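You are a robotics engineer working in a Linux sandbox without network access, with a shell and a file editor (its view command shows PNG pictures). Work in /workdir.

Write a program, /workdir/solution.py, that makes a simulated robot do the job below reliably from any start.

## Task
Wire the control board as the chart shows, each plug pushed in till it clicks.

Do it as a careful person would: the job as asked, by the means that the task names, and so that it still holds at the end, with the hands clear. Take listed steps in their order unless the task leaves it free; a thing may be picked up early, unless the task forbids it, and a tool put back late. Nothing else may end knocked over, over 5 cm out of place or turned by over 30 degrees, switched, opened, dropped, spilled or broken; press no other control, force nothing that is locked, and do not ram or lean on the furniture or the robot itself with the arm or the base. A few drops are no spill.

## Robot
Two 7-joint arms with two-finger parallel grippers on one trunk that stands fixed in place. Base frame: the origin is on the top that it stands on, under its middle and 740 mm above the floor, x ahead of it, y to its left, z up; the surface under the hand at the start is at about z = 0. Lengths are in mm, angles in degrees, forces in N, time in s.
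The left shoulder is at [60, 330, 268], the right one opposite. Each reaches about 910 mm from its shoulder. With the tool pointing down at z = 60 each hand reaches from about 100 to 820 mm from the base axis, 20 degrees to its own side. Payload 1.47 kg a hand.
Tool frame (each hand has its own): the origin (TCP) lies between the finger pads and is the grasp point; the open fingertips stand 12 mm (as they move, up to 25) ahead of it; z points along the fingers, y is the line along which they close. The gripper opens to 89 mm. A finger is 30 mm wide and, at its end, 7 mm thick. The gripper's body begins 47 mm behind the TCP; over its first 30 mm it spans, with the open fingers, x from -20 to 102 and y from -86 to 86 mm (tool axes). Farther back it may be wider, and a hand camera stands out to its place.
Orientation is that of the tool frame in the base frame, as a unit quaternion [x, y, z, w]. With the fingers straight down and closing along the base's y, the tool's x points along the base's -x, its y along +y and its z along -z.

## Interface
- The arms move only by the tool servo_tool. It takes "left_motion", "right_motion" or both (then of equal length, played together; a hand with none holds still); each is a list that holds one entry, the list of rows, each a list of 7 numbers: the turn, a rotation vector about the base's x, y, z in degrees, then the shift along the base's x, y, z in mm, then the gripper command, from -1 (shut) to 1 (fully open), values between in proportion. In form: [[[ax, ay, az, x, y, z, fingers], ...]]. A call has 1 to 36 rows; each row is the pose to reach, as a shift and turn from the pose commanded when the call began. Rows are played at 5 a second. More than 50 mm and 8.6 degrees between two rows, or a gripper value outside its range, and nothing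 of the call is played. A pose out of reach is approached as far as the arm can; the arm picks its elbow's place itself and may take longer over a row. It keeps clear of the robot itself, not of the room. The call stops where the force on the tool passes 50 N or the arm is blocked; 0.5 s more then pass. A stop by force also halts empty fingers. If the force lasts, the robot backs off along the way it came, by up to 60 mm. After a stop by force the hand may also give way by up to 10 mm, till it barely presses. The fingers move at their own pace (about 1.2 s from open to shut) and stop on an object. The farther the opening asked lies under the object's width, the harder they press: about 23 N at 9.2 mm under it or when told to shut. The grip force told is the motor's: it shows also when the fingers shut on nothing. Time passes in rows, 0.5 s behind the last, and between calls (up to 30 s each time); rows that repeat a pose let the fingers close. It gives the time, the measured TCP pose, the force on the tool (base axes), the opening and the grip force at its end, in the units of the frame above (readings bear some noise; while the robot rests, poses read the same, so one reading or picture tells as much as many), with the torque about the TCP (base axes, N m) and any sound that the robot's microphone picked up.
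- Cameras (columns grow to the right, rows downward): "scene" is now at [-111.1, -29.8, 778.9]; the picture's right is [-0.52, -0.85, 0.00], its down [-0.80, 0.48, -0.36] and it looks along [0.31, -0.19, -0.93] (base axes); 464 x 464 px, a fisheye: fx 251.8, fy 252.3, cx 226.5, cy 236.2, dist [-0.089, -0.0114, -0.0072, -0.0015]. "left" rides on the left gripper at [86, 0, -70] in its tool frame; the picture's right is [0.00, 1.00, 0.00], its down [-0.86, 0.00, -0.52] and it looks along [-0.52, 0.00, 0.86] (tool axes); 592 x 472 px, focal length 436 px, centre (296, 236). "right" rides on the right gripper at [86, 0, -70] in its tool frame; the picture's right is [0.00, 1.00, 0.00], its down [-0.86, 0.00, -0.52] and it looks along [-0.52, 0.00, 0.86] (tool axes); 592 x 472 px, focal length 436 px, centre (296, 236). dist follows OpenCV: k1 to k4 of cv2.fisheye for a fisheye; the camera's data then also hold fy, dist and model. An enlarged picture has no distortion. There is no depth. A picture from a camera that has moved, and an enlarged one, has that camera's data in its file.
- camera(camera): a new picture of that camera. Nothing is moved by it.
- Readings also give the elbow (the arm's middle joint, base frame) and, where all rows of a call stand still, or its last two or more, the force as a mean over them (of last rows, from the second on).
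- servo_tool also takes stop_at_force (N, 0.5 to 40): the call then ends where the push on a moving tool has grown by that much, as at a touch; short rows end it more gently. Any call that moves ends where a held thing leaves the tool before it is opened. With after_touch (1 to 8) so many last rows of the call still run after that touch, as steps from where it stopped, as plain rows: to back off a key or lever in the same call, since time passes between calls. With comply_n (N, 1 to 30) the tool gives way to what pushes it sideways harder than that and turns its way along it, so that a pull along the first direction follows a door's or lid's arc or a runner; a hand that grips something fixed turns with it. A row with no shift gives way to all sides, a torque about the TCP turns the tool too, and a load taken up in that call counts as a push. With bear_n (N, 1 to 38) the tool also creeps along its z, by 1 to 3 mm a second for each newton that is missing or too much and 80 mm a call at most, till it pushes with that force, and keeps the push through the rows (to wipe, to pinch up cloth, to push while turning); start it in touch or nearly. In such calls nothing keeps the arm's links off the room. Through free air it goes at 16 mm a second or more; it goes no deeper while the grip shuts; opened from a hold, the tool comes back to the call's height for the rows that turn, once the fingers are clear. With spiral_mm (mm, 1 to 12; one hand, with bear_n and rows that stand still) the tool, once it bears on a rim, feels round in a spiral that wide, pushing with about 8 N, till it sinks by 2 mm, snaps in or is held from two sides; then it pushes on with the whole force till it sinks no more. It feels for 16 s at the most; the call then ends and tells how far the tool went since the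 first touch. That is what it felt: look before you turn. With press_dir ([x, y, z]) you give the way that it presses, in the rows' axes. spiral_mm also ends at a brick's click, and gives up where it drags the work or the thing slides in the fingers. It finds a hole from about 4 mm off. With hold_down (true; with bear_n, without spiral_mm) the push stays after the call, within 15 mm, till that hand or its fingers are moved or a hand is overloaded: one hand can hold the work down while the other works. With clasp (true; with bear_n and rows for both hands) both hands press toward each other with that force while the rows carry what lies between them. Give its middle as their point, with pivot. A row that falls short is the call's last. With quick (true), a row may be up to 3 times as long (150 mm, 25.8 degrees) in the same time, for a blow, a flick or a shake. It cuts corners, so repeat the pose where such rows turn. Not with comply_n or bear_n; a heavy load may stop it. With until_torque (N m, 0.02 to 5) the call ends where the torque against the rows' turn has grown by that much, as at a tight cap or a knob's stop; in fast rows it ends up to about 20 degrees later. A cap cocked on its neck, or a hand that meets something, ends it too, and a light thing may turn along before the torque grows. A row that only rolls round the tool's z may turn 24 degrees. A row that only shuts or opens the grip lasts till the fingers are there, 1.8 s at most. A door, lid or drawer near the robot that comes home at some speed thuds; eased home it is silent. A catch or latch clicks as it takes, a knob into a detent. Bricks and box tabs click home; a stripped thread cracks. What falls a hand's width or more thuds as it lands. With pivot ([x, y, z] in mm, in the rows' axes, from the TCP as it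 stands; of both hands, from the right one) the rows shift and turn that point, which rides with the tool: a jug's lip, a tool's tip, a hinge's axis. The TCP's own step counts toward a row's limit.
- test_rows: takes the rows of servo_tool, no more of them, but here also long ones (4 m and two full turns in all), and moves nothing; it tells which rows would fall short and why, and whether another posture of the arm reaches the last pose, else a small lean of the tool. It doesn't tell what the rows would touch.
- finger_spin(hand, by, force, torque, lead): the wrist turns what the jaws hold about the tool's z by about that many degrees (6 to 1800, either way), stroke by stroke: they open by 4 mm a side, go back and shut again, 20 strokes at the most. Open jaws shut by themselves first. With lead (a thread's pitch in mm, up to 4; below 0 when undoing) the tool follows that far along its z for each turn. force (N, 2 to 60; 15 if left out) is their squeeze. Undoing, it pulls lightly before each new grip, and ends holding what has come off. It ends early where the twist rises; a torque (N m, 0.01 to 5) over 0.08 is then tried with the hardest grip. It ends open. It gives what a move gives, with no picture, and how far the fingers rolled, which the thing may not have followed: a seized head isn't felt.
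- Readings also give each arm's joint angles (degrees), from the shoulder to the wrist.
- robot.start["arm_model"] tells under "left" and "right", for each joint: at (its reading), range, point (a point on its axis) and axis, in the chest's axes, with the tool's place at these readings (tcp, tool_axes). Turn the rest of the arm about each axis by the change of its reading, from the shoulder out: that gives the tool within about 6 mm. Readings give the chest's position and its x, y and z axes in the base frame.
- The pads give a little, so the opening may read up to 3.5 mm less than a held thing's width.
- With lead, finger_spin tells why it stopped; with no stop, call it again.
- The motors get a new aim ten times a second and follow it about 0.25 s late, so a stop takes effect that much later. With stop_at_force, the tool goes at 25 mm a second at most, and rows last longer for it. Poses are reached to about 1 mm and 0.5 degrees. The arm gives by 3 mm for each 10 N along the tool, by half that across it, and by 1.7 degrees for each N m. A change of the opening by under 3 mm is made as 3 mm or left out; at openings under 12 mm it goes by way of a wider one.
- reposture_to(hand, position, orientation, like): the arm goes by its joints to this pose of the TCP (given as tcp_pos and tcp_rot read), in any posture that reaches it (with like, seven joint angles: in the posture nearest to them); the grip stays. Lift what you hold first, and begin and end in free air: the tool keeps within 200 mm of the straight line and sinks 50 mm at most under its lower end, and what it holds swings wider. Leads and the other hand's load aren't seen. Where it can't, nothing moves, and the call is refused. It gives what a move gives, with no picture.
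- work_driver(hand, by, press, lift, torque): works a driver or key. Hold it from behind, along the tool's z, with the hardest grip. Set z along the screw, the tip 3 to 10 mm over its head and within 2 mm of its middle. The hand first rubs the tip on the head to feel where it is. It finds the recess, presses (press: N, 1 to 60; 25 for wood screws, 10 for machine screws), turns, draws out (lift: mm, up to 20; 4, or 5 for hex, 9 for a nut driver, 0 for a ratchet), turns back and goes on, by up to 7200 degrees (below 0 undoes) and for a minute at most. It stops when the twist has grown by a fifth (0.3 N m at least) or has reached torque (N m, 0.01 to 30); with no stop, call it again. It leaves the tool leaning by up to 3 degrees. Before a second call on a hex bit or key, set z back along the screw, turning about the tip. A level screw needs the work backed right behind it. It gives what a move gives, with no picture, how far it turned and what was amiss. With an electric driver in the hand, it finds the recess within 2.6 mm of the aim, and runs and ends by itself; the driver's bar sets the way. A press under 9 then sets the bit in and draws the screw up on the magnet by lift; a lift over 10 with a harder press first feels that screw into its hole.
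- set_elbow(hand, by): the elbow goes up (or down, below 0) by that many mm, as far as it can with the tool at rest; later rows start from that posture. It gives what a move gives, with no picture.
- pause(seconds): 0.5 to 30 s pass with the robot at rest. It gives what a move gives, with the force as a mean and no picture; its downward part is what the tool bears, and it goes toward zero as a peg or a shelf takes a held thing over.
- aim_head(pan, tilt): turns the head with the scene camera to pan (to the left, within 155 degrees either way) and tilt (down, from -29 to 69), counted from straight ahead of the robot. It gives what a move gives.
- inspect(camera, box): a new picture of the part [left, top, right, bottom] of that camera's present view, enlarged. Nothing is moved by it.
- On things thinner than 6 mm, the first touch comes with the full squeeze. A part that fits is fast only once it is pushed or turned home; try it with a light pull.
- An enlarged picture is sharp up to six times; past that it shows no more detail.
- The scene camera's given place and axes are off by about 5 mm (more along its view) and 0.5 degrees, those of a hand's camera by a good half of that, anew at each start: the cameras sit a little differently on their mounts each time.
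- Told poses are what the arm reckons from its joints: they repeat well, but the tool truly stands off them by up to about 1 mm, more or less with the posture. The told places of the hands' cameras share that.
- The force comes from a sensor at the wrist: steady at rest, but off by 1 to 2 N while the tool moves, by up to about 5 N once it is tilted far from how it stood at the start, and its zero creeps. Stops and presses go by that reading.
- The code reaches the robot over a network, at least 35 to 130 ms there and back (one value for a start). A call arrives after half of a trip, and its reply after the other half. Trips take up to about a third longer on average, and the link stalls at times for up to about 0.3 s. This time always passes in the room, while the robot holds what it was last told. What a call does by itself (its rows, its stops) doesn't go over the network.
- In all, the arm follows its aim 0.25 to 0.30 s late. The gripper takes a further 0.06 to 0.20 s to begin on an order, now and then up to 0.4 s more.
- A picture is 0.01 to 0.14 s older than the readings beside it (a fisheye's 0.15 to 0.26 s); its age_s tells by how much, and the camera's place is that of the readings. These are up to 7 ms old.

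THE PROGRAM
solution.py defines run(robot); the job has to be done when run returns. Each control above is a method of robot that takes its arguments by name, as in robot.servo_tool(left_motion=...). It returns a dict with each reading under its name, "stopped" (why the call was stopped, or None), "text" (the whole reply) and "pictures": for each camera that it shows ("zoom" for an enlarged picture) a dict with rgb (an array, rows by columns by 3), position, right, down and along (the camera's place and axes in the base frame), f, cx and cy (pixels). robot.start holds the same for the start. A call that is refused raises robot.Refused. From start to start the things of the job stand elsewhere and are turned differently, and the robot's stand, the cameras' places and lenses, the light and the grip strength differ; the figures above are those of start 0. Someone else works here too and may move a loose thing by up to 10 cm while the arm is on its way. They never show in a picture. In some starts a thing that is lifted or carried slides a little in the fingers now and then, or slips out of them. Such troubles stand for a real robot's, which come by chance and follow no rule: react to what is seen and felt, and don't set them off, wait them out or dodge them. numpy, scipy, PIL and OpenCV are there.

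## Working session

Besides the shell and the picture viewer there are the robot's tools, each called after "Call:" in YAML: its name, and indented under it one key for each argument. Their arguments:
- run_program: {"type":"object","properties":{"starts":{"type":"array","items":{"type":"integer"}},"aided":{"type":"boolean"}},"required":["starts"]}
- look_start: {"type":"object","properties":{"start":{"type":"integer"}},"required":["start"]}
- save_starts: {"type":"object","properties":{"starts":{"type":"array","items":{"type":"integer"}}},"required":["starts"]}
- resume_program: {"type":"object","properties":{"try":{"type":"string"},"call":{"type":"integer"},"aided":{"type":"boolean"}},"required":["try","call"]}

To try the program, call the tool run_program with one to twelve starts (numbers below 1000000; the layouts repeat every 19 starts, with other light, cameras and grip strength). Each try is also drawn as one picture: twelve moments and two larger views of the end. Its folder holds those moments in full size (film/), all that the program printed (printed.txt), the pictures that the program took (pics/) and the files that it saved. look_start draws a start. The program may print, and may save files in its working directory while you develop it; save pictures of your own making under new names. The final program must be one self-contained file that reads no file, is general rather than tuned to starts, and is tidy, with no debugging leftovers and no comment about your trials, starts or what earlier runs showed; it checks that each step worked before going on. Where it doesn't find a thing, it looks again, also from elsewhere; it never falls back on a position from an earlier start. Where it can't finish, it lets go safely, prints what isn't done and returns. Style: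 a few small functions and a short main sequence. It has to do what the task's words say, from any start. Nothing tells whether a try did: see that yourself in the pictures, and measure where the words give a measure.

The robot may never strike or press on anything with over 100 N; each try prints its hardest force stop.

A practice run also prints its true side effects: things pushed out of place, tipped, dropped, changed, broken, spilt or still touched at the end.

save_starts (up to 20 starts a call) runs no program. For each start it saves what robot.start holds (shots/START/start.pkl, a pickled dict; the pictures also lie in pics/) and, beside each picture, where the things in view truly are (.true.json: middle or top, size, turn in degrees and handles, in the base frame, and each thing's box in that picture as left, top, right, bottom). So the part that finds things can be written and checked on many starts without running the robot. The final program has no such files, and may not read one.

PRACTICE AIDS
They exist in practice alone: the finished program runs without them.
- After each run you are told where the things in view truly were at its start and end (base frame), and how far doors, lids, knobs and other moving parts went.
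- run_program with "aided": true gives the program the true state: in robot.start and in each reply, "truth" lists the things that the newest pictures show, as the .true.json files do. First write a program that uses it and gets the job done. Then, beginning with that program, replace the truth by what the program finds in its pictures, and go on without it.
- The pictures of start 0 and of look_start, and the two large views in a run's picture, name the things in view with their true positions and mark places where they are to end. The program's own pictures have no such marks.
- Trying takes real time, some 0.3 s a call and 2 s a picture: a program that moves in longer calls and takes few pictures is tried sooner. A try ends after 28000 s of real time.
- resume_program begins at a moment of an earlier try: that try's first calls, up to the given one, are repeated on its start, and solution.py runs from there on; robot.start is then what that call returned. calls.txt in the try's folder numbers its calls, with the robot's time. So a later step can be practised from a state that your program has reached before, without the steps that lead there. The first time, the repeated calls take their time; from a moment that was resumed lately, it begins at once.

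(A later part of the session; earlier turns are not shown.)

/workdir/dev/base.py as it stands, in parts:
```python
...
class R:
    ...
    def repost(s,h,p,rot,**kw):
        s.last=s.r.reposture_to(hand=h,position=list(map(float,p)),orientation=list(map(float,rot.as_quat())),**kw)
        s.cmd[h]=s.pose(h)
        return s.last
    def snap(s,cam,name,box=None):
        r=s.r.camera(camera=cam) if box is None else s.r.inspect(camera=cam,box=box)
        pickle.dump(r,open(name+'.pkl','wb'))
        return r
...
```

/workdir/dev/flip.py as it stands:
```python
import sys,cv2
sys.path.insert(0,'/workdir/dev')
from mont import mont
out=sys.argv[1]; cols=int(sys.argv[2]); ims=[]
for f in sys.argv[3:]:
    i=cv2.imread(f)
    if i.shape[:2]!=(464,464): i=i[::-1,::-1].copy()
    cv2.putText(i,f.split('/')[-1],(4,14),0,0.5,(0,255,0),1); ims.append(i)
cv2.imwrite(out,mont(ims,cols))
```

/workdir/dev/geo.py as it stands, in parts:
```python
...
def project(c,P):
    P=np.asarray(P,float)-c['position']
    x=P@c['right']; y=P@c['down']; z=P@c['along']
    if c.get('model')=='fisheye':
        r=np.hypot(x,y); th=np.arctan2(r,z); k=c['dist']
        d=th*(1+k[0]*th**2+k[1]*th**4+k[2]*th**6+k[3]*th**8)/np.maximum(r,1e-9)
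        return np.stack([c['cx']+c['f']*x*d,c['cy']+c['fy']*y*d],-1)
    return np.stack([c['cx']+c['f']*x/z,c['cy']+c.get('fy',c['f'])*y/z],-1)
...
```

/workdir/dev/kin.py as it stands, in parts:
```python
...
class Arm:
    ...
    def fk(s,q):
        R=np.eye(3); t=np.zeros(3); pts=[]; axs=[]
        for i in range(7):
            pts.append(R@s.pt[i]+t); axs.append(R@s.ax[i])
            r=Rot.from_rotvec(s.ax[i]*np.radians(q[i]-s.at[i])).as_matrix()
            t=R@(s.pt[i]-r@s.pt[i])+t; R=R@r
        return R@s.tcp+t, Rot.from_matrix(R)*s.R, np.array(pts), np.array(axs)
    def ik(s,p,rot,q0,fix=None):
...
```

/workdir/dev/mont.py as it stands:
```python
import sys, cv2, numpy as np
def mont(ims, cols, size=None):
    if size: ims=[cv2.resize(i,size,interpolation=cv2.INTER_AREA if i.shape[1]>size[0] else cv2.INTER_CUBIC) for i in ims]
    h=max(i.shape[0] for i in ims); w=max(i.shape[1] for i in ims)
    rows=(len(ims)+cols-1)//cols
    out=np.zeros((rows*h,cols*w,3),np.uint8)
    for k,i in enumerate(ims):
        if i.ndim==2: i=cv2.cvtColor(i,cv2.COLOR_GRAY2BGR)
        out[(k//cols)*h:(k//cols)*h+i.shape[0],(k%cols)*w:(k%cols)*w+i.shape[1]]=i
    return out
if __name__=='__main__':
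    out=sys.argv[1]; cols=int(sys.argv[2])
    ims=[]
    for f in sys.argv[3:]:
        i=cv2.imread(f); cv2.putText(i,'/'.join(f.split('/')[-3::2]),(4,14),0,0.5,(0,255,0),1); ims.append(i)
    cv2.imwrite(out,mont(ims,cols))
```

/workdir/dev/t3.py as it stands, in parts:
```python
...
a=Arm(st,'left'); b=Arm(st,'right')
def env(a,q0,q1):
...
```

```bash
cd /workdir; cut -c1-300 runs/008_start0/log.txt; cd runs/008_start0/pics; python3 /workdir/dev/flip.py /workdir/dev/v.png 2 $(ls *.png | tail -n 2)
```

```text
left 2.2 [437.3, 261.1, 250.5] J [ 21 -15 -11 128   0  70 -90] E [ 39 349 564]  []
right 4.0 [437.5, -260.5, 250.0] J [ 20 -15 -10 128   0  70 -90] E [  39 -347  564]  []
left 6.0 [604.4, 298.3, 229.5] J [ 56  -4 -56 135 -59  10 -61] E [100 349 562]  []
right 7.9 [604.1, -298.9, 229.3] J [ 57  -5 -57 135 -60  10 -60] E [ 100 -350  562]  []
left 10.6 [373.4, 298.8, 279.8] J [  94   22 -109  114 -156  -75  -16] E [104 235 547]  []
right 13.2 [373.6, -299.7, 279.4] J [  93   21 -108  113 -156  -75  -16] E [ 106 -236  547]  []
0 15.6 [379.9, 280.3, 280.2] J [  90   22 -100  110 -158  -76  -17] E [111 229 543]  []
0 17.2 [329.2, 240.1, 99.3] J [  90   24  -86  137 -146  -47  -20] E [112 206 534]  []
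30 18.6 [289.8, 240.7, 49.5] J [  93   28  -87  149 -132  -40   -4] E [106 186 524]  []
-30 20.8 [290.3, 240.3, 49.8] J [  85   16  -73  145 -151  -34  -42] E [119 239 545]  []
0 22.3 [359.7, 239.9, 79.7] J [  76   29  -74  132 -140  -47  -26] E [147 192 517]  []
0 23.6 [360.0, 99.1, 78.9] J [  87   41  -68  118 -133  -56   -7] E [120 126 477]  []
-40 26.0 [299.8, 0.3, 50.1] J [  92   42  -54  110 -136  -52  -25] E [ 96 110 465]  []
40 28.9 [300.4, 0.8, 50.6] J [ 101   53  -70  113 -121  -61   43] E [ 63  80 429]  []
0 30.5 [359.8, -79.5, 80.5] J [  84   61  -60   77 -127  -72   20] E [136  69 389]  []
0 33.3 [259.5, 330.0, 100.6] J [ 116   19 -127  152 -157  -42  -30] E [ 69 253 555]  []
60 35.4 [259.6, 330.0, 49.9] J [  88   21 -102  156 -142  -34   12] E [114 238 546]  []
-60 39.8 [260.2, 330.4, 49.7] J [  91   14 -101  155 -153  -31  -94] E [111 266 554]  []
0 42.0 [370.3, 330.4, 99.5] J [  67   40  -88  134 -131  -57  -52] E [181 176 492]  []
0 43.5 [379.4, 280.1, 279.7] J [  82   42 -109  113 -141  -85  -37] E [134 156 498]  []
0 45.2 [329.1, 240.9, 99.7] J [  91   45  -96  140 -126  -60  -42] E [107 124 478]  []
0 46.8 [379.3, 280.5, 280.1] J [  82   42 -109  113 -141  -85  -37] E [135 157 498]  []
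0 47.6 [380.1, -279.2, 280.3] J [  90   22 -101  110 -157  -76  -17] E [ 111 -227  543]  []
0 49.2 [329.6, -240.3, 99.6] J [  91   24  -87  137 -146  -47  -20] E [ 110 -207  534]  []
30 50.6 [290.0, -239.7, 49.6] J [  94   29  -87  149 -132  -41   -3] E [ 104 -181  522]  []
-30 52.8 [290.5, -240.0, 49.9] J [  86   16  -74  146 -151  -33  -42] E [ 117 -240  546]  []
0 54.1 [360.2, -239.5, 79.7] J [  76   29  -74  132 -140  -47  -26] E [ 146 -191  517]  []
0 56.3 [360.4, -100.3, 79.7] J [  87   40  -68  118 -133  -55   -6] E [ 120 -130  480]  []
-40 57.9 [300.8, 0.1, 50.2] J [  92   42  -55  110 -136  -52  -25] E [  93 -109  465]  []
40 60.6 [300.1, -0.7, 50.8] J [ 101   54  -71  113 -120  -62   43] E [ 60 -78 426]  []
0 63.0 [360.4, 80.7, 80.6] J [  84   61  -61   78 -126  -72   20] E [133 -68 389]  []
0 65.8 [259.1, -329.4, 99.7] J [ 118   19 -129  153 -158  -41  -30] E [  66 -256  556]  []
60 67.9 [259.5, -328.8, 50.6] J [  90   21 -103  157 -142  -34   13] E [ 112 -236  546]  []
-60 71.5 [259.9, -329.1, 50.3] J [  93   14 -103  155 -153  -31  -95] E [ 108 -269  555]  []
0 73.8 [370.0, -329.3, 100.3] J [  68   38  -88  134 -132  -56  -52] E [ 177 -180  497]  []
0 75.4 [379.5, -279.8, 280.2] J [  83   41 -109  113 -142  -84  -36] E [ 131 -160  502]  []
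0 77.0 [329.7, -239.4, 99.7] J [  92   44  -96  140 -126  -59  -41] E [ 106 -128  482]  []
0 78.5 [380.2, -279.4, 280.8] J [  83   40 -108  112 -142  -84  -35] E [ 131 -162  503]  []
```

View /workdir/dev/v.png

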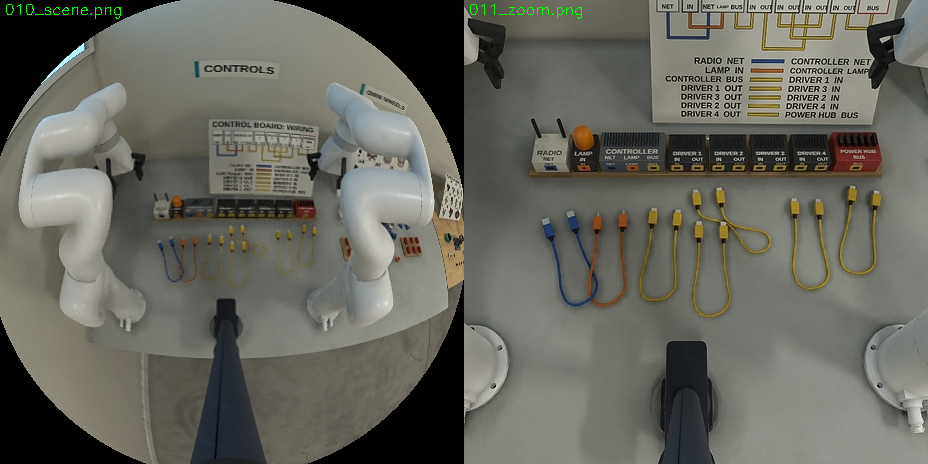

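```bash
cd /workdir; python3 - <<'EOF' 2>&1 | grep -v Warn
src=open('dev/t3.py').read().split("q,e=a.ik")[0]
exec(src)
q,e=a.ik(np.array([380,280,280]),ori(0,0),np.array([100,18,-110,112,-160,-77,-15.]),lambda q,pts,axs:q[4]+158)
for W in ([[10,-20,0,128,0,72,-90],[10,-24,5,128,-60,10,-60],[20,-14,-10,122,-150,-45,-30],np.round(q)],[[10,-20,0,128,0,72,-90],[10,-24,5,128,-70,5,-60],[10,-20,0,120,-155,-75,-20],np.round(q)]):
  for w in W: print(w,a.fk(w)[0],a.fk(w)[2][3])
  for i in range(len(W)-1): print(env(a,W[i],W[i+1]))
for s in range(19):
    s0=pickle.load(open(f'shots/{s}/start.pkl','rb'))
    print(s,env(a,s0['left_joint angles'],s0['left_joint angles'])[:22],'|',env(a,s0['left_joint angles'],W[0])[:53])
EOF
```

```text
[10, -20, 0, 128, 0, 72, -90] [429. 265. 282.] [ 10. 339. 561.]
[10, -24, 5, 128, -60, 10, -60] [566. 161. 501.] [-11. 338. 557.]
[20, -14, -10, 122, -150, -45, -30] [417. 151. 311.] [ 44. 346. 565.]
[  91.   22. -101.  110. -158.  -75.  -17.] [382. 281. 280.] [110. 229. 543.]
xmax 615 y 48..453 zmin 268 zmin(x>560) 345 dev 81 sink 0
xmax 594 y 25..460 zmin 278 zmin(x>560) 446 dev 74 sink 0
xmax 534 y 98..461 zmin 200 zmin(x>560) 999 dev 62 sink 52
[10, -20, 0, 128, 0, 72, -90] [429. 265. 282.] [ 10. 339. 561.]
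[10, -24, 5, 128, -70, 5, -60] [558. 139. 504.] [-11. 338. 557.]
[10, -20, 0, 120, -155, -75, -20] [287. 179. 349.] [ 10. 339. 561.]
[  91.   22. -101.  110. -158.  -75.  -17.] [382. 281. 280.] [110. 229. 543.]
xmax 617 y 37..453 zmin 268 zmin(x>560) 345 dev 98 sink 0
xmax 580 y 3..453 zmin 315 zmin(x>560) 455 dev 104 sink 0
xmax 534 y 126..465 zmin 224 zmin(x>560) 999 dev 42 sink 29
0 xmax 488 y 62..451 zmi | xmax 520 y 62..459 zmin 252 zmin(x>560) 999 dev 5 sin
1 xmax 456 y 136..494 zm | xmax 517 y 132..494 zmin 252 zmin(x>560) 999 dev 2 si
2 xmax 465 y 255..497 zm | xmax 550 y 148..500 zmin 241 zmin(x>560) 999 dev 9 si
3 xmax 491 y 52..447 zmi | xmax 521 y 52..458 zmin 267 zmin(x>560) 999 dev 5 sin
4 xmax 530 y 285..484 zm | xmax 579 y 148..488 zmin 239 zmin(x>560) 328 dev 7 si
5 xmax 483 y 79..458 zmi | xmax 519 y 79..462 zmin 230 zmin(x>560) 999 dev 4 sin
6 xmax 496 y 36..434 zmi | xmax 523 y 36..456 zmin 230 zmin(x>560) 999 dev 7 sin
7 xmax 490 y 306..512 zm | xmax 563 y 148..513 zmin 255 zmin(x>560) 337 dev 9 si
8 xmax 478 y 88..469 zmi | xmax 518 y 88..469 zmin 268 zmin(x>560) 999 dev 3 sin
9 xmax 475 y 97..526 zmi | xmax 517 y 97..526 zmin 264 zmin(x>560) 999 dev 14 si
10 xmax 497 y 35..435 zmi | xmax 523 y 35..456 zmin 243 zmin(x>560) 999 dev 7 sin
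11 xmax 474 y 100..475 zm | xmax 517 y 100..475 zmin 268 zmin(x>560) 999 dev 2 si
12 xmax 414 y 58..515 zmi | xmax 517 y 58..515 zmin 268 zmin(x>560) 999 dev 7 sin
13 xmax 466 y 117..566 zm | xmax 517 y 117..566 zmin 268 zmin(x>560) 999 dev 25 s
14 xmax 487 y 67..456 zmi | xmax 519 y 67..461 zmin 268 zmin(x>560) 999 dev 4 sin
15 xmax 399 y 92..529 zmi | xmax 517 y 92..529 zmin 268 zmin(x>560) 999 dev 7 sin
16 xmax 497 y 36..429 zmi | xmax 523 y 36..453 zmin 228 zmin(x>560) 999 dev 7 sin
17 xmax 510 y 211..513 zm | xmax 520 y 148..513 zmin 236 zmin(x>560) 999 dev 8 si
18 xmax 495 y 148..506 zm | xmax 518 y 136..506 zmin 268 zmin(x>560) 999 dev 7 si
```

```bash
cd /workdir; ls; ls dev runs; cat dev/base.py dev/geo.py dev/kin.py; cat solution.py
```

```text
dev
pics
runs
shots
solution.py
start0
dev:
__pycache__
base.py
flip.py
geo.py
h_a.png
h_b.png
h_c.png
kin.py
m1.png
m2.png
mont.py
t1.py
t2.py
t3.py
t4.py
t5.py
t6.py
v.png
v0.png
v2.png

runs:
002_start0
003_start0
004_start0
004_start2
005_start0
006_start0
007_start0
008_start0
import numpy as np, pickle, json
from scipy.spatial.transform import Rotation as Rot
DOWN=Rot.from_quat([0,1,0,0])
def ori(yaw=0,pitch=0):
    # pitch>0: fingers point forward
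    return Rot.from_euler('z',yaw,degrees=True)*Rot.from_euler('y',-pitch,degrees=True)*DOWN
class R:
    def __init__(s,robot):
        s.r=robot; s.last=robot.start; s.grip={'left':1,'right':1}; s.n=0; s.log=[]
        s.cmd={h:s.pose(h) for h in ('left','right')}
    def pose(s,h): return np.array(s.last[h+'_tcp_pos'],float),Rot.from_quat(s.last[h+'_tcp_rot'])
    def go(s,h,p,rot=None,g=None,step=40,hold=0,**kw):
        p0,r0=s.cmd[h]
        if rot is None: rot=r0
        if g is not None: s.grip[h]=g
        d=np.array(p)-p0; rv=(rot*r0.inv()).as_rotvec(degrees=True)
        n=int(max(1,np.ceil(np.linalg.norm(d)/step),np.ceil(np.linalg.norm(rv)/8)))
        rows=[[*(rv*k/n),*(d*k/n),s.grip[h]] for k in range(1,n+1)]
        rows+= [rows[-1]]*hold
        s.last=s.r.servo_tool(**{h+'_motion':[[list(map(float,r)) for r in rows]]},**kw)
        s.cmd[h]=(np.array(p,float),rot) if not s.last['stopped'] else s.pose(h)
        return s.last
    def repost(s,h,p,rot,**kw):
        s.last=s.r.reposture_to(hand=h,position=list(map(float,p)),orientation=list(map(float,rot.as_quat())),**kw)
        s.cmd[h]=s.pose(h)
        return s.last
    def snap(s,cam,name,box=None):
        r=s.r.camera(camera=cam) if box is None else s.r.inspect(camera=cam,box=box)
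        pickle.dump(r,open(name+'.pkl','wb'))
        return r
    def show(s,h,tag=''):
        l=s.last
        ex={k:v for k,v in l.items() if not k.startswith(('left_','right_','chest','head','left j','right j')) and k not in('text','truth','pictures','clock','stopped','arm_model')}
        print(tag,l['clock'],l[h+'_tcp_pos'],l[h+'_tcp_rot'],'F',l[h+'_contact_force'],'T',l[h+'_wrist_torque'],'gap',l[h+'_finger_gap'],l[h+'_gripper_force'],'J',l[h+'_joint angles'],'E',l[h+'_elbow'],l['stopped'],ex)
import numpy as np, cv2, pickle
def project(c,P):
    P=np.asarray(P,float)-c['position']
    x=P@c['right']; y=P@c['down']; z=P@c['along']
    if c.get('model')=='fisheye':
        r=np.hypot(x,y); th=np.arctan2(r,z); k=c['dist']
        d=th*(1+k[0]*th**2+k[1]*th**4+k[2]*th**6+k[3]*th**8)/np.maximum(r,1e-9)
        return np.stack([c['cx']+c['f']*x*d,c['cy']+c['fy']*y*d],-1)
    return np.stack([c['cx']+c['f']*x/z,c['cy']+c.get('fy',c['f'])*y/z],-1)
def ray(c,uv):
    uv=np.asarray(uv,float)
    return ((uv[...,0:1]-c['cx'])/c['f'])*c['right']+((uv[...,1:2]-c['cy'])/c['f'])*c['down']+c['along']
def onz(c,uv,z):
    d=ray(c,uv); return c['position']+d*((z-c['position'][2])/d[...,2:3])
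def ortho(c,x0,x1,y0,y1,z,res):
    xs=np.arange(x1,x0,-res); ys=np.arange(y1,y0,-res)
    X,Y=np.meshgrid(xs,ys,indexing='ij')
    uv=project(c,np.stack([X,Y,np.full_like(X,z)],-1)).astype(np.float32)
    return cv2.remap(c['rgb'],uv[...,0],uv[...,1],cv2.INTER_LINEAR)
from scipy.spatial.transform import Rotation as Rot
def fix(c,m):
    m=np.asarray(m,float)
    R=np.stack([c['right'],c['down'],c['along']],1); d=dict(c)
    d['position']=c['position']+R@m[:3]; R=R@Rot.from_rotvec(m[3:6],degrees=True).as_matrix()
    d['right'],d['down'],d['along']=R.T; d['f']=c['f']*(1+(m[6] if len(m)>6 else 0)/100); d['cx']=c['cx']-0.5; d['cy']=c['cy']-0.5
    return d
import numpy as np
from scipy.spatial.transform import Rotation as Rot
from scipy.optimize import least_squares
class Arm:
    def __init__(s,start,h):
        m=start['arm_model'][h]; s.at=np.array(m['at']); s.pt=np.array(m['point'])+np.array(start['chest position']); s.ax=np.array(m['axis'])
        s.ax/=np.linalg.norm(s.ax,axis=1)[:,None]
        s.tcp=np.array(m['tcp'])+np.array(start['chest position']); s.R=Rot.from_matrix(np.array(m['tool_axes']).T); s.range=np.array(m['range'])
    def fk(s,q):
        R=np.eye(3); t=np.zeros(3); pts=[]; axs=[]
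        for i in range(7):
            pts.append(R@s.pt[i]+t); axs.append(R@s.ax[i])
            r=Rot.from_rotvec(s.ax[i]*np.radians(q[i]-s.at[i])).as_matrix()
            t=R@(s.pt[i]-r@s.pt[i])+t; R=R@r
        return R@s.tcp+t, Rot.from_matrix(R)*s.R, np.array(pts), np.array(axs)
    def ik(s,p,rot,q0,fix=None):
        def f(q):
            t,r,pts,axs=s.fk(q)
            e=[*(t-p),*(200*(r*rot.inv()).as_rotvec())]
            if fix: e.append(fix(q,pts,axs))
            return np.r_[e,0.001*(q-q0)]
        x=least_squares(f,np.clip(q0,s.range[:,0]+1,s.range[:,1]-1),bounds=(s.range[:,0],s.range[:,1]))
        return x.x,np.linalg.norm(x.fun[:6])
import sys,os,time
sys.path.insert(0,'/workdir/dev')
def run(robot):
    from base import R,ori,np
    from kin import Arm
    r=R(robot)
    out=open('log.txt','w'); sys.stdout=out
    def sh(h,tag=''):
        l=r.last; print(tag,l['clock'],l[h+'_tcp_pos'],'J',np.round(l[h+'_joint angles']).astype(int),'E',np.round(l[h+'_elbow']).astype(int),(l['stopped'] or '')[:90],[k for k in l if 'leant' in k])
    W=[[20,-15,-10,128,0,70,-90],[60,-5,-60,135,-60,10,-60],[95,19,-108,113,-158,-74,-13]]
    arms={h:Arm(robot.start,h) for h in ('left','right')}
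    for w in W:
        for h in arms:
            p,rot,_,_=arms[h].fk(w)
            try: r.repost(h,p,rot,like=[float(v) for v in w]); sh(h,h)
            except robot.Refused as e: print('refused',e)
    robot.aim_head(pan=0,tilt=62)
    r.snap('scene','s0'); r.snap('scene','s1',[130,170,330,320])
    for h,s in (('left',1),('right',-1)):
        for p,yaw in (([380,280,280],0),([330,240,100],0),([290,240,50],30),([290,240,50],-30),([360,240,80],0),([360,100,80],0),([300,0,50],-40),([300,0,50],40),([360,-80,80],0),([260,330,100],0),([260,330,50],60),([260,330,50],-60),([370,330,100],0),([380,280,280],0),([330,240,100],0),([380,280,280],0)):
            r.go(h,[p[0],p[1]*s,p[2]],ori(yaw*s,0)); sh(h,str(yaw))
    out.close(); sys.stdout=sys.__stdout__
```

```bash
cd /workdir; cat dev/t5.py dev/t3.py dev/mont.py dev/flip.py; ls runs/008*/ runs/008*/pics; cat shots/0/*scene*.true.json 2>/dev/null | head -c 2500; ls shots/0 shots/0/pics
```

```text
import sys,pickle; sys.path.insert(0,'/workdir/dev')
from geo import *; from mont import mont
from scipy.optimize import least_squares
from scipy.spatial.transform import Rotation as Rot
np.set_printoptions(precision=2,suppress=True,linewidth=200)
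kinds='bobo'+'y'*10
MIX={'y':(0,1,-1),'o':(1,0,-1),'b':(-1,0,1)}
HOLE={'y':(12,7.5),'o':(7.5,7.5),'b':(15,11)}
res=0.2
def tmpl(k,W=21.5,H=17.5):
    u,v=np.meshgrid(np.arange(-13,13.01,res),np.arange(-11,11.01,res))
    o=np.clip((W/2-abs(u))/0.5+.5,0,1)*np.clip((H/2-abs(v))/0.5+.5,0,1)
    h=np.clip((HOLE[k][0]/2-abs(u))/0.5+.5,0,1)*np.clip((HOLE[k][1]/2-abs(v))/0.5+.5,0,1) if k!='o' else np.clip((3.9-np.hypot(u,v))/.5+.5,0,1)
    return (o-h).astype(np.float32)
def find(c,P,k,m=10):
    u,v=np.meshgrid(np.arange(-13-m,13.01+m,res),np.arange(-11-m,11.01+m,res))
    uv=project(c,P+np.stack([0*u,-u,-v],-1)).astype(np.float32)
    im=cv2.remap((c['rgb']@np.array(MIX[k])).astype(np.float32),uv[...,0],uv[...,1],cv2.INTER_LINEAR)
    s=cv2.matchTemplate(im,tmpl(k),cv2.TM_CCOEFF_NORMED)
    i,j=np.unravel_index(s.argmax(),s.shape)
    if not(0<i<s.shape[0]-1 and 0<j<s.shape[1]-1): return None
    di=(s[i-1,j]-s[i+1,j])/2/(s[i-1,j]-2*s[i,j]+s[i+1,j]); dj=(s[i,j-1]-s[i,j+1])/2/(s[i,j-1]-2*s[i,j]+s[i,j+1])
    Q=P+np.array([0,-((j+dj)*res-m),-((i+di)*res-m)])
    cor=project(c,Q+np.array([[0,a,b] for a in(-13,13) for b in (-11,11)]))
    if cor.min()<0 or cor[:,0].max()>591 or cor[:,1].max()>471: return None
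    return project(c,Q),s[i,j],im,((j+dj),(i+di))
def fix(c,m):
    R=np.stack([c['right'],c['down'],c['along']],1); d=dict(c)
    d['position']=c['position']+R@m[:3]; R=R@Rot.from_rotvec(m[3:6],degrees=True).as_matrix()
    d['right'],d['down'],d['along']=R.T; d['f']=c['f']*(1+m[6]/100); d['cx']=c['cx']-0.5; d['cy']=c['cy']-0.5
    return d
for run,x0,yoff in (('004_start0',402,0),('004_start2',462,145)):
    cams=[pickle.load(open(f'runs/{run}/c{k:02d}.pkl','rb'))['pictures']['right'] for k in range(24)]
    ys=np.array([245,184,135,97,59,17,-20,-57,-94,-131,-168,-205,-242,-300.])+yoff
    P=np.stack([np.full(14,x0),ys,np.full(14,25)],1).astype(float); m=np.zeros(7)
    for it in range(3):
        obs=[]
        for a,c in enumerate(cams):
            for b in range(14):
                r=find(fix(c,m),P[b],kinds[b],12 if it==0 else 4)
                if r and r[1]>0.88: obs.append((a,b,r[0],r[1]))
        def f(x):
            cs=[fix(c,x[:7]) for c in cams]
            return np.r_[np.concatenate([project(cs[a],x[7+3*b:10+3*b])-uv for a,b,uv,s in obs]),0.001*(x[7:]-P.ravel())]
        o=least_squares(f,np.r_[m,P.ravel()],loss='soft_l1'); m=o.x[:7]; P=o.x[7:].reshape(-1,3)
        print(len(obs),'rms',o.fun[:2*len(obs)].std(),m,np.median([o[3] for o in obs]))
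    print(P.T); print(-np.diff(P[:,1]))
    # per-view residual
    r=o.fun[:2*len(obs)].reshape(-1,2); A=np.array([o_[0] for o_ in obs])
    print(np.array([r[A==a].mean(0) if (A==a).any() else [0,0] for a in range(24)]).T)
    for b in (0,1,2,4,6,13):
        a=max([o_ for o_ in obs if o_[1]==b],key=lambda t:t[3],default=[None])[0]
        if a is None: continue
        im=find(fix(cams[a],m),P[b],kinds[b],4)[2]; h,w=im.shape
        gx=np.gradient(im[h//2-10:h//2+10].mean(0)); gy=np.gradient(im[:,w//2-10:w//2+10].mean(1))
        print(b,'W',(gx[w//2+40:].argmin()+w//2+40-gx[:w//2-40].argmax())*res,'H',(gy[h//2+35:h//2+55].argmin()+h//2+35-gy[h//2-55:h//2-35].argmax()-h//2+55)*res,'hw',(gx[w//2:w//2+45].argmax()+45-gx[w//2-45:w//2].argmin())*res,'hh',(gy[h//2:h//2+35].argmax()+35-gy[h//2-35:h//2].argmin())*res)
import sys,pickle; sys.path.insert(0,'/workdir/dev')
from kin import *; from base import ori
np.set_printoptions(precision=0,suppress=True,linewidth=200)
st=pickle.load(open('shots/0/start.pkl','rb'))
a=Arm(st,'left'); b=Arm(st,'right')
def env(a,q0,q1):
    P=[];T=[]
    for t in np.linspace(0,1,21):
        q=np.array(q0)*(1-t)+np.array(q1)*t
        p,r,pts,axs=a.fk(q)
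        tool=p+r.apply([[x,y,z] for x,z in((-20,-60),(110,-60),(110,-110),(-15,14),(15,14)) for y in((-86,86) if x==-20 else (-50,50))])
        balls=[pts[3]+axs[3]*65,pts[5]+axs[5]*50,pts[5]-axs[5]*50,pts[6]]
        P+=list(tool)+[c+d for c in balls for d in np.r_[np.eye(3),-np.eye(3)]*50]; T.append(p)
    P=np.array(P);T=np.array(T); d=T[-1]-T[0]; d/=np.linalg.norm(d)+1e-9
    dev=np.linalg.norm(np.cross(T-T[0],d),axis=1).max()
    return 'xmax %.0f y %.0f..%.0f zmin %.0f zmin(x>560) %.0f dev %.0f sink %.0f'%(P[:,0].max(),P[:,1].min(),P[:,1].max(),P[:,2].min(),P[P[:,0]>560][:,2].min() if (P[:,0]>560).any() else 999,dev,min(T[0,2],T[-1,2])-T[:,2].min())
q,e=a.ik(np.array([370,290,330]),ori(0,0),np.array([0,-10,30,110,-160,-80,-20.]),lambda q,pts,axs:q[4]+160); print('park',q,e,a.fk(q)[2][3],b.fk(q)[0])
for j1 in (0,20,-30):
  q,e=a.ik(np.array([370,290,300]),ori(0,0),np.array([j1,-10,30,110,-160,-80,-20.]),lambda q,pts,axs:q[0]-j1); print('park',q,e,a.fk(q)[2][3])
W=[[0,-22,22,135,0,70,-90],[0,-22,22,135,-40,10,-60],[0,-22,22,135,-130,-20,-40],[-30,-18,48,112,-160,-78,-10]]
for w in W: print(w,a.fk(w)[0],a.fk(w)[2][3])
for i in range(len(W)-1): print(env(a,W[i],W[i+1]))
print('direct',env(a,W[0],W[-1]))
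for s in range(19):
    s0=pickle.load(open(f'shots/{s}/start.pkl','rb'))
    print(s,env(a,s0['left_joint angles'],s0['left_joint angles'])[:22],'|',env(a,s0['left_joint angles'],W[0]),'|',env(a,s0['right_joint angles'],W[0]))
import sys, cv2, numpy as np
def mont(ims, cols, size=None):
    if size: ims=[cv2.resize(i,size,interpolation=cv2.INTER_AREA if i.shape[1]>size[0] else cv2.INTER_CUBIC) for i in ims]
    h=max(i.shape[0] for i in ims); w=max(i.shape[1] for i in ims)
    rows=(len(ims)+cols-1)//cols
    out=np.zeros((rows*h,cols*w,3),np.uint8)
    for k,i in enumerate(ims):
        if i.ndim==2: i=cv2.cvtColor(i,cv2.COLOR_GRAY2BGR)
        out[(k//cols)*h:(k//cols)*h+i.shape[0],(k%cols)*w:(k%cols)*w+i.shape[1]]=i
    return out
if __name__=='__main__':
    out=sys.argv[1]; cols=int(sys.argv[2])
    ims=[]
    for f in sys.argv[3:]:
        i=cv2.imread(f); cv2.putText(i,'/'.join(f.split('/')[-3::2]),(4,14),0,0.5,(0,255,0),1); ims.append(i)
    cv2.imwrite(out,mont(ims,cols))
import sys,cv2
sys.path.insert(0,'/workdir/dev')
from mont import mont
out=sys.argv[1]; cols=int(sys.argv[2]); ims=[]
for f in sys.argv[3:]:
    i=cv2.imread(f)
    if i.shape[:2]!=(464,464): i=i[::-1,::-1].copy()
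    cv2.putText(i,f.split('/')[-1],(4,14),0,0.5,(0,255,0),1); ims.append(i)
cv2.imwrite(out,mont(ims,cols))
runs/008_start0/:
calls.txt
film
film.png
log.txt
pics
printed.txt
s0.pkl
s1.pkl
solution.py

runs/008_start0/pics:
000_left.json
000_left.png
000_right.json
000_right.png
000_scene.json
000_scene.png
010_scene.json
010_scene.png
011_zoom.json
011_zoom.png
shots/0:
pics
start.pkl

shots/0/pics:
000_left.json
000_left.png
000_left.true.json
000_right.json
000_right.png
000_right.true.json
000_scene.json
000_scene.png
000_scene.true.json
```

View /workdir/runs/008_start0/pics/011_zoom.png

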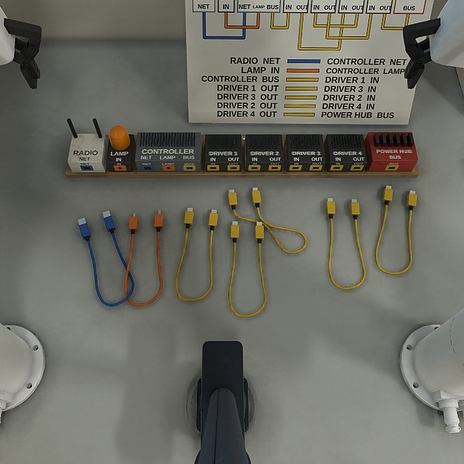

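View /workdir/runs/008_start0/pics/010_scene.png

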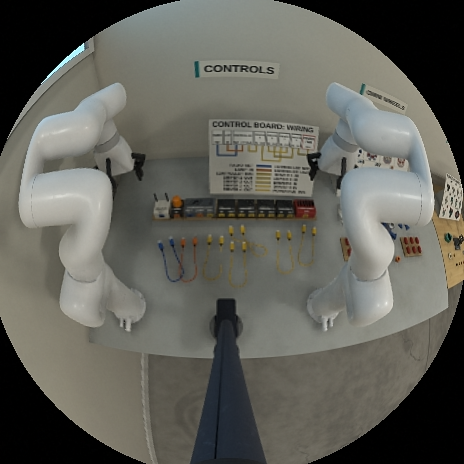

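```bash
cd /workdir; head -c 1800 shots/0/pics/000_scene.true.json; echo; cat runs/008_start0/log.txt | head -40; cat runs/008_start0/pics/010_scene.json
```

```text
{"time_s": 0.0, "things": [{"name": "blue network lead", "centre": [211.0, 183.0, 4.0], "corners": [[157.0, 184.0, 6.0], [175.0, 147.0, 6.0], [282.0, 187.0, 6.0], [268.0, 227.0, 6.0]], "top_z": 7.0, "box": [108, 258, 137, 290]}, {"name": "orange lamp lead", "centre": [214.0, 129.0, 4.0], "corners": [[161.0, 147.0, 2.0], [170.0, 106.0, 2.0], [285.0, 109.0, 6.0], [280.0, 152.0, 7.0]], "top_z": 7.0, "box": [123, 247, 148, 284]}, {"name": "yellow bus lead", "centre": [221.0, 45.0, 3.0], "corners": [[173.0, 28.0, 2.0], [287.0, 18.0, 6.0], [291.0, 60.0, 6.0], [172.0, 69.0, 2.0]], "top_z": 6.0, "box": [144, 235, 169, 271]}, {"name": "yellow bus lead", "centre": [195.0, -40.0, 3.0], "corners": [[145.0, -19.0, 2.0], [149.0, -60.0, 2.0], [263.0, -63.0, 6.0], [264.0, -21.0, 6.0]], "top_z": 6.0, "box": [167, 229, 194, 264]}, {"name": "yellow bus lead", "centre": [289.0, -88.0, 3.0], "corners": [[248.0, -118.0, 2.0], [270.0, -141.0, 2.0], [328.0, -20.0, 6.0], [323.0, -21.0, 6.0]], "top_z": 6.0, "box": [160, 213, 199, 226]}, {"name": "yellow bus plug", "centre": [347.0, -18.0, 6.0], "size": [14.0, 12.0, 40.0], "yaw": -84.0, "tilt": 90, "foot_top_z": [0.0, 12.0]}, {"name": "yellow bus plug", "centre": [351.0, -60.0, 6.0], "size": [14.0, 12.0, 40.0], "yaw": -84.0, "tilt": 90, "foot_top_z": [0.0, 12.0]}, {"name": "yellow bus lead", "centre": [241.0, -206.0, 3.0], "corners": [[194.0, -225.0, 2.0], [308.0, -230.0, 6.0], [310.0, -188.0, 6.0], [191.0, -183.0, 2.0]], "top_z": 6.0, "box": [203, 196, 229, 229]}, {"name": "yellow bus plug", "centre": [329.0, -189.0, 6.0], "size": [14.0, 12.0, 40.0], "yaw": -93.0, "tilt": 90, "foot_top_z":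 [0.0, 12.0]}, {"name": "yellow bus plug", "centre": [327.0, -231.0, 6.0], "size": [14.0, 12.0, 40.0], "yaw": -93.0, "tilt": 90, "foot_top_z": [0.0, 12.0]}, {"
left 2.2 [437.3, 261.1, 250.5] J [ 21 -15 -11 128   0  70 -90] E [ 39 349 564]  []
right 4.0 [437.5, -260.5, 250.0] J [ 20 -15 -10 128   0  70 -90] E [  39 -347  564]  []
left 6.0 [604.4, 298.3, 229.5] J [ 56  -4 -56 135 -59  10 -61] E [100 349 562]  []
right 7.9 [604.1, -298.9, 229.3] J [ 57  -5 -57 135 -60  10 -60] E [ 100 -350  562]  []
left 10.6 [373.4, 298.8, 279.8] J [  94   22 -109  114 -156  -75  -16] E [104 235 547]  []
right 13.2 [373.6, -299.7, 279.4] J [  93   21 -108  113 -156  -75  -16] E [ 106 -236  547]  []
0 15.6 [379.9, 280.3, 280.2] J [  90   22 -100  110 -158  -76  -17] E [111 229 543]  []
0 17.2 [329.2, 240.1, 99.3] J [  90   24  -86  137 -146  -47  -20] E [112 206 534]  []
30 18.6 [289.8, 240.7, 49.5] J [  93   28  -87  149 -132  -40   -4] E [106 186 524]  []
-30 20.8 [290.3, 240.3, 49.8] J [  85   16  -73  145 -151  -34  -42] E [119 239 545]  []
0 22.3 [359.7, 239.9, 79.7] J [  76   29  -74  132 -140  -47  -26] E [147 192 517]  []
0 23.6 [360.0, 99.1, 78.9] J [  87   41  -68  118 -133  -56   -7] E [120 126 477]  []
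-40 26.0 [299.8, 0.3, 50.1] J [  92   42  -54  110 -136  -52  -25] E [ 96 110 465]  []
40 28.9 [300.4, 0.8, 50.6] J [ 101   53  -70  113 -121  -61   43] E [ 63  80 429]  []
0 30.5 [359.8, -79.5, 80.5] J [  84   61  -60   77 -127  -72   20] E [136  69 389]  []
0 33.3 [259.5, 330.0, 100.6] J [ 116   19 -127  152 -157  -42  -30] E [ 69 253 555]  []
60 35.4 [259.6, 330.0, 49.9] J [  88   21 -102  156 -142  -34   12] E [114 238 546]  []
-60 39.8 [260.2, 330.4, 49.7] J [  91   14 -101  155 -153  -31  -94] E [111 266 554]  []
0 42.0 [370.3, 330.4, 99.5] J [  67   40  -88  134 -131  -57  -52] E [181 176 492]  []
0 43.5 [379.4, 280.1, 279.7] J [  82   42 -109  113 -141  -85  -37] E [134 156 498]  []
0 45.2 [329.1, 240.9, 99.7] J [  91   45  -96  140 -126  -60  -42] E [107 124 478]  []
0 46.8 [379.3, 280.5, 280.1] J [  82   42 -109  113 -141  -85  -37] E [135 157 498]  []
0 47.6 [380.1, -279.2, 280.3] J [  90   22 -101  110 -157  -76  -17] E [ 111 -227  543]  []
0 49.2 [329.6, -240.3, 99.6] J [  91   24  -87  137 -146  -47  -20] E [ 110 -207  534]  []
30 50.6 [290.0, -239.7, 49.6] J [  94   29  -87  149 -132  -41   -3] E [ 104 -181  522]  []
-30 52.8 [290.5, -240.0, 49.9] J [  86   16  -74  146 -151  -33  -42] E [ 117 -240  546]  []
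0 54.1 [360.2, -239.5, 79.7] J [  76   29  -74  132 -140  -47  -26] E [ 146 -191  517]  []
0 56.3 [360.4, -100.3, 79.7] J [  87   40  -68  118 -133  -55   -6] E [ 120 -130  480]  []
-40 57.9 [300.8, 0.1, 50.2] J [  92   42  -55  110 -136  -52  -25] E [  93 -109  465]  []
40 60.6 [300.1, -0.7, 50.8] J [ 101   54  -71  113 -120  -62   43] E [ 60 -78 426]  []
0 63.0 [360.4, 80.7, 80.6] J [  84   61  -61   78 -126  -72   20] E [133 -68 389]  []
0 65.8 [259.1, -329.4, 99.7] J [ 118   19 -129  153 -158  -41  -30] E [  66 -256  556]  []
60 67.9 [259.5, -328.8, 50.6] J [  90   21 -103  157 -142  -34   13] E [ 112 -236  546]  []
-60 71.5 [259.9, -329.1, 50.3] J [  93   14 -103  155 -153  -31  -95] E [ 108 -269  555]  []
0 73.8 [370.0, -329.3, 100.3] J [  68   38  -88  134 -132  -56  -52] E [ 177 -180  497]  []
0 75.4 [379.5, -279.8, 280.2] J [  83   41 -109  113 -142  -84  -36] E [ 131 -160  502]  []
0 77.0 [329.7, -239.4, 99.7] J [  92   44  -96  140 -126  -59  -41] E [ 106 -128  482]  []
0 78.5 [380.2, -279.4, 280.8] J [  83   40 -108  112 -142  -84  -35] E [ 131 -162  503]  []
{"position": [-94.1, -0.1, 786.0], "right": [-0.0017, -1.0, 0.0], "down": [-0.8837, 0.0015, -0.468], "along": [0.468, -0.0008, -0.8837], "f": 251.8, "cx": 226.5, "cy": 236.2, "fy": 252.3, "dist": [-0.089, -0.0114, -0.0072, -0.0015], "model": "fisheye", "age_s": 0.201}
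```

```bash
cd /workdir; cat > solution.py <<'EOF'
import sys,os,time,pickle
sys.path.insert(0,'/workdir/dev')
def run(robot):
    from base import R,ori,np
    from kin import Arm
    from geo import project
    r=R(robot)
    out=open('log.txt','w'); sys.stdout=out
    def sh(h,tag=''):
        l=r.last; print(tag,l['clock'],l[h+'_tcp_pos'],'J',np.round(l[h+'_joint angles']).astype(int),'E',np.round(l[h+'_elbow']).astype(int),(l['stopped'] or '')[:90],[k for k in l if 'leant' in k])
    W=[[10,-20,0,128,0,72,-90],[10,-24,5,128,-70,5,-60],[10,-20,0,120,-155,-75,-20],[91,22,-101,110,-158,-75,-17]]
    arms={h:Arm(robot.start,h) for h in ('left','right')}
    for h,w in [('left',W[0]),('right',W[0])]+[(h,w) for h in arms for w in W[1:]]:
        p,rot,_,_=arms[h].fk(w)
        try: r.repost(h,p,rot,like=[float(v) for v in w]); sh(h,h)
        except robot.Refused as e: print('refused',e)
    robot.aim_head(pan=0,tilt=62)
    s=r.snap('scene','s0'); c=s['pictures']['scene']
    for k,y in enumerate((330,30,-270)):
        uv=project(c,[[x,y+d,z] for x,z in((110,0),(480,45)) for d in(-165,165)])
        r.snap('scene','t%d'%k,[*map(float,uv.min(0)),*map(float,uv.max(0))])
    out.close(); sys.stdout=sys.__stdout__
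EOF
```

```text
(no output)
```

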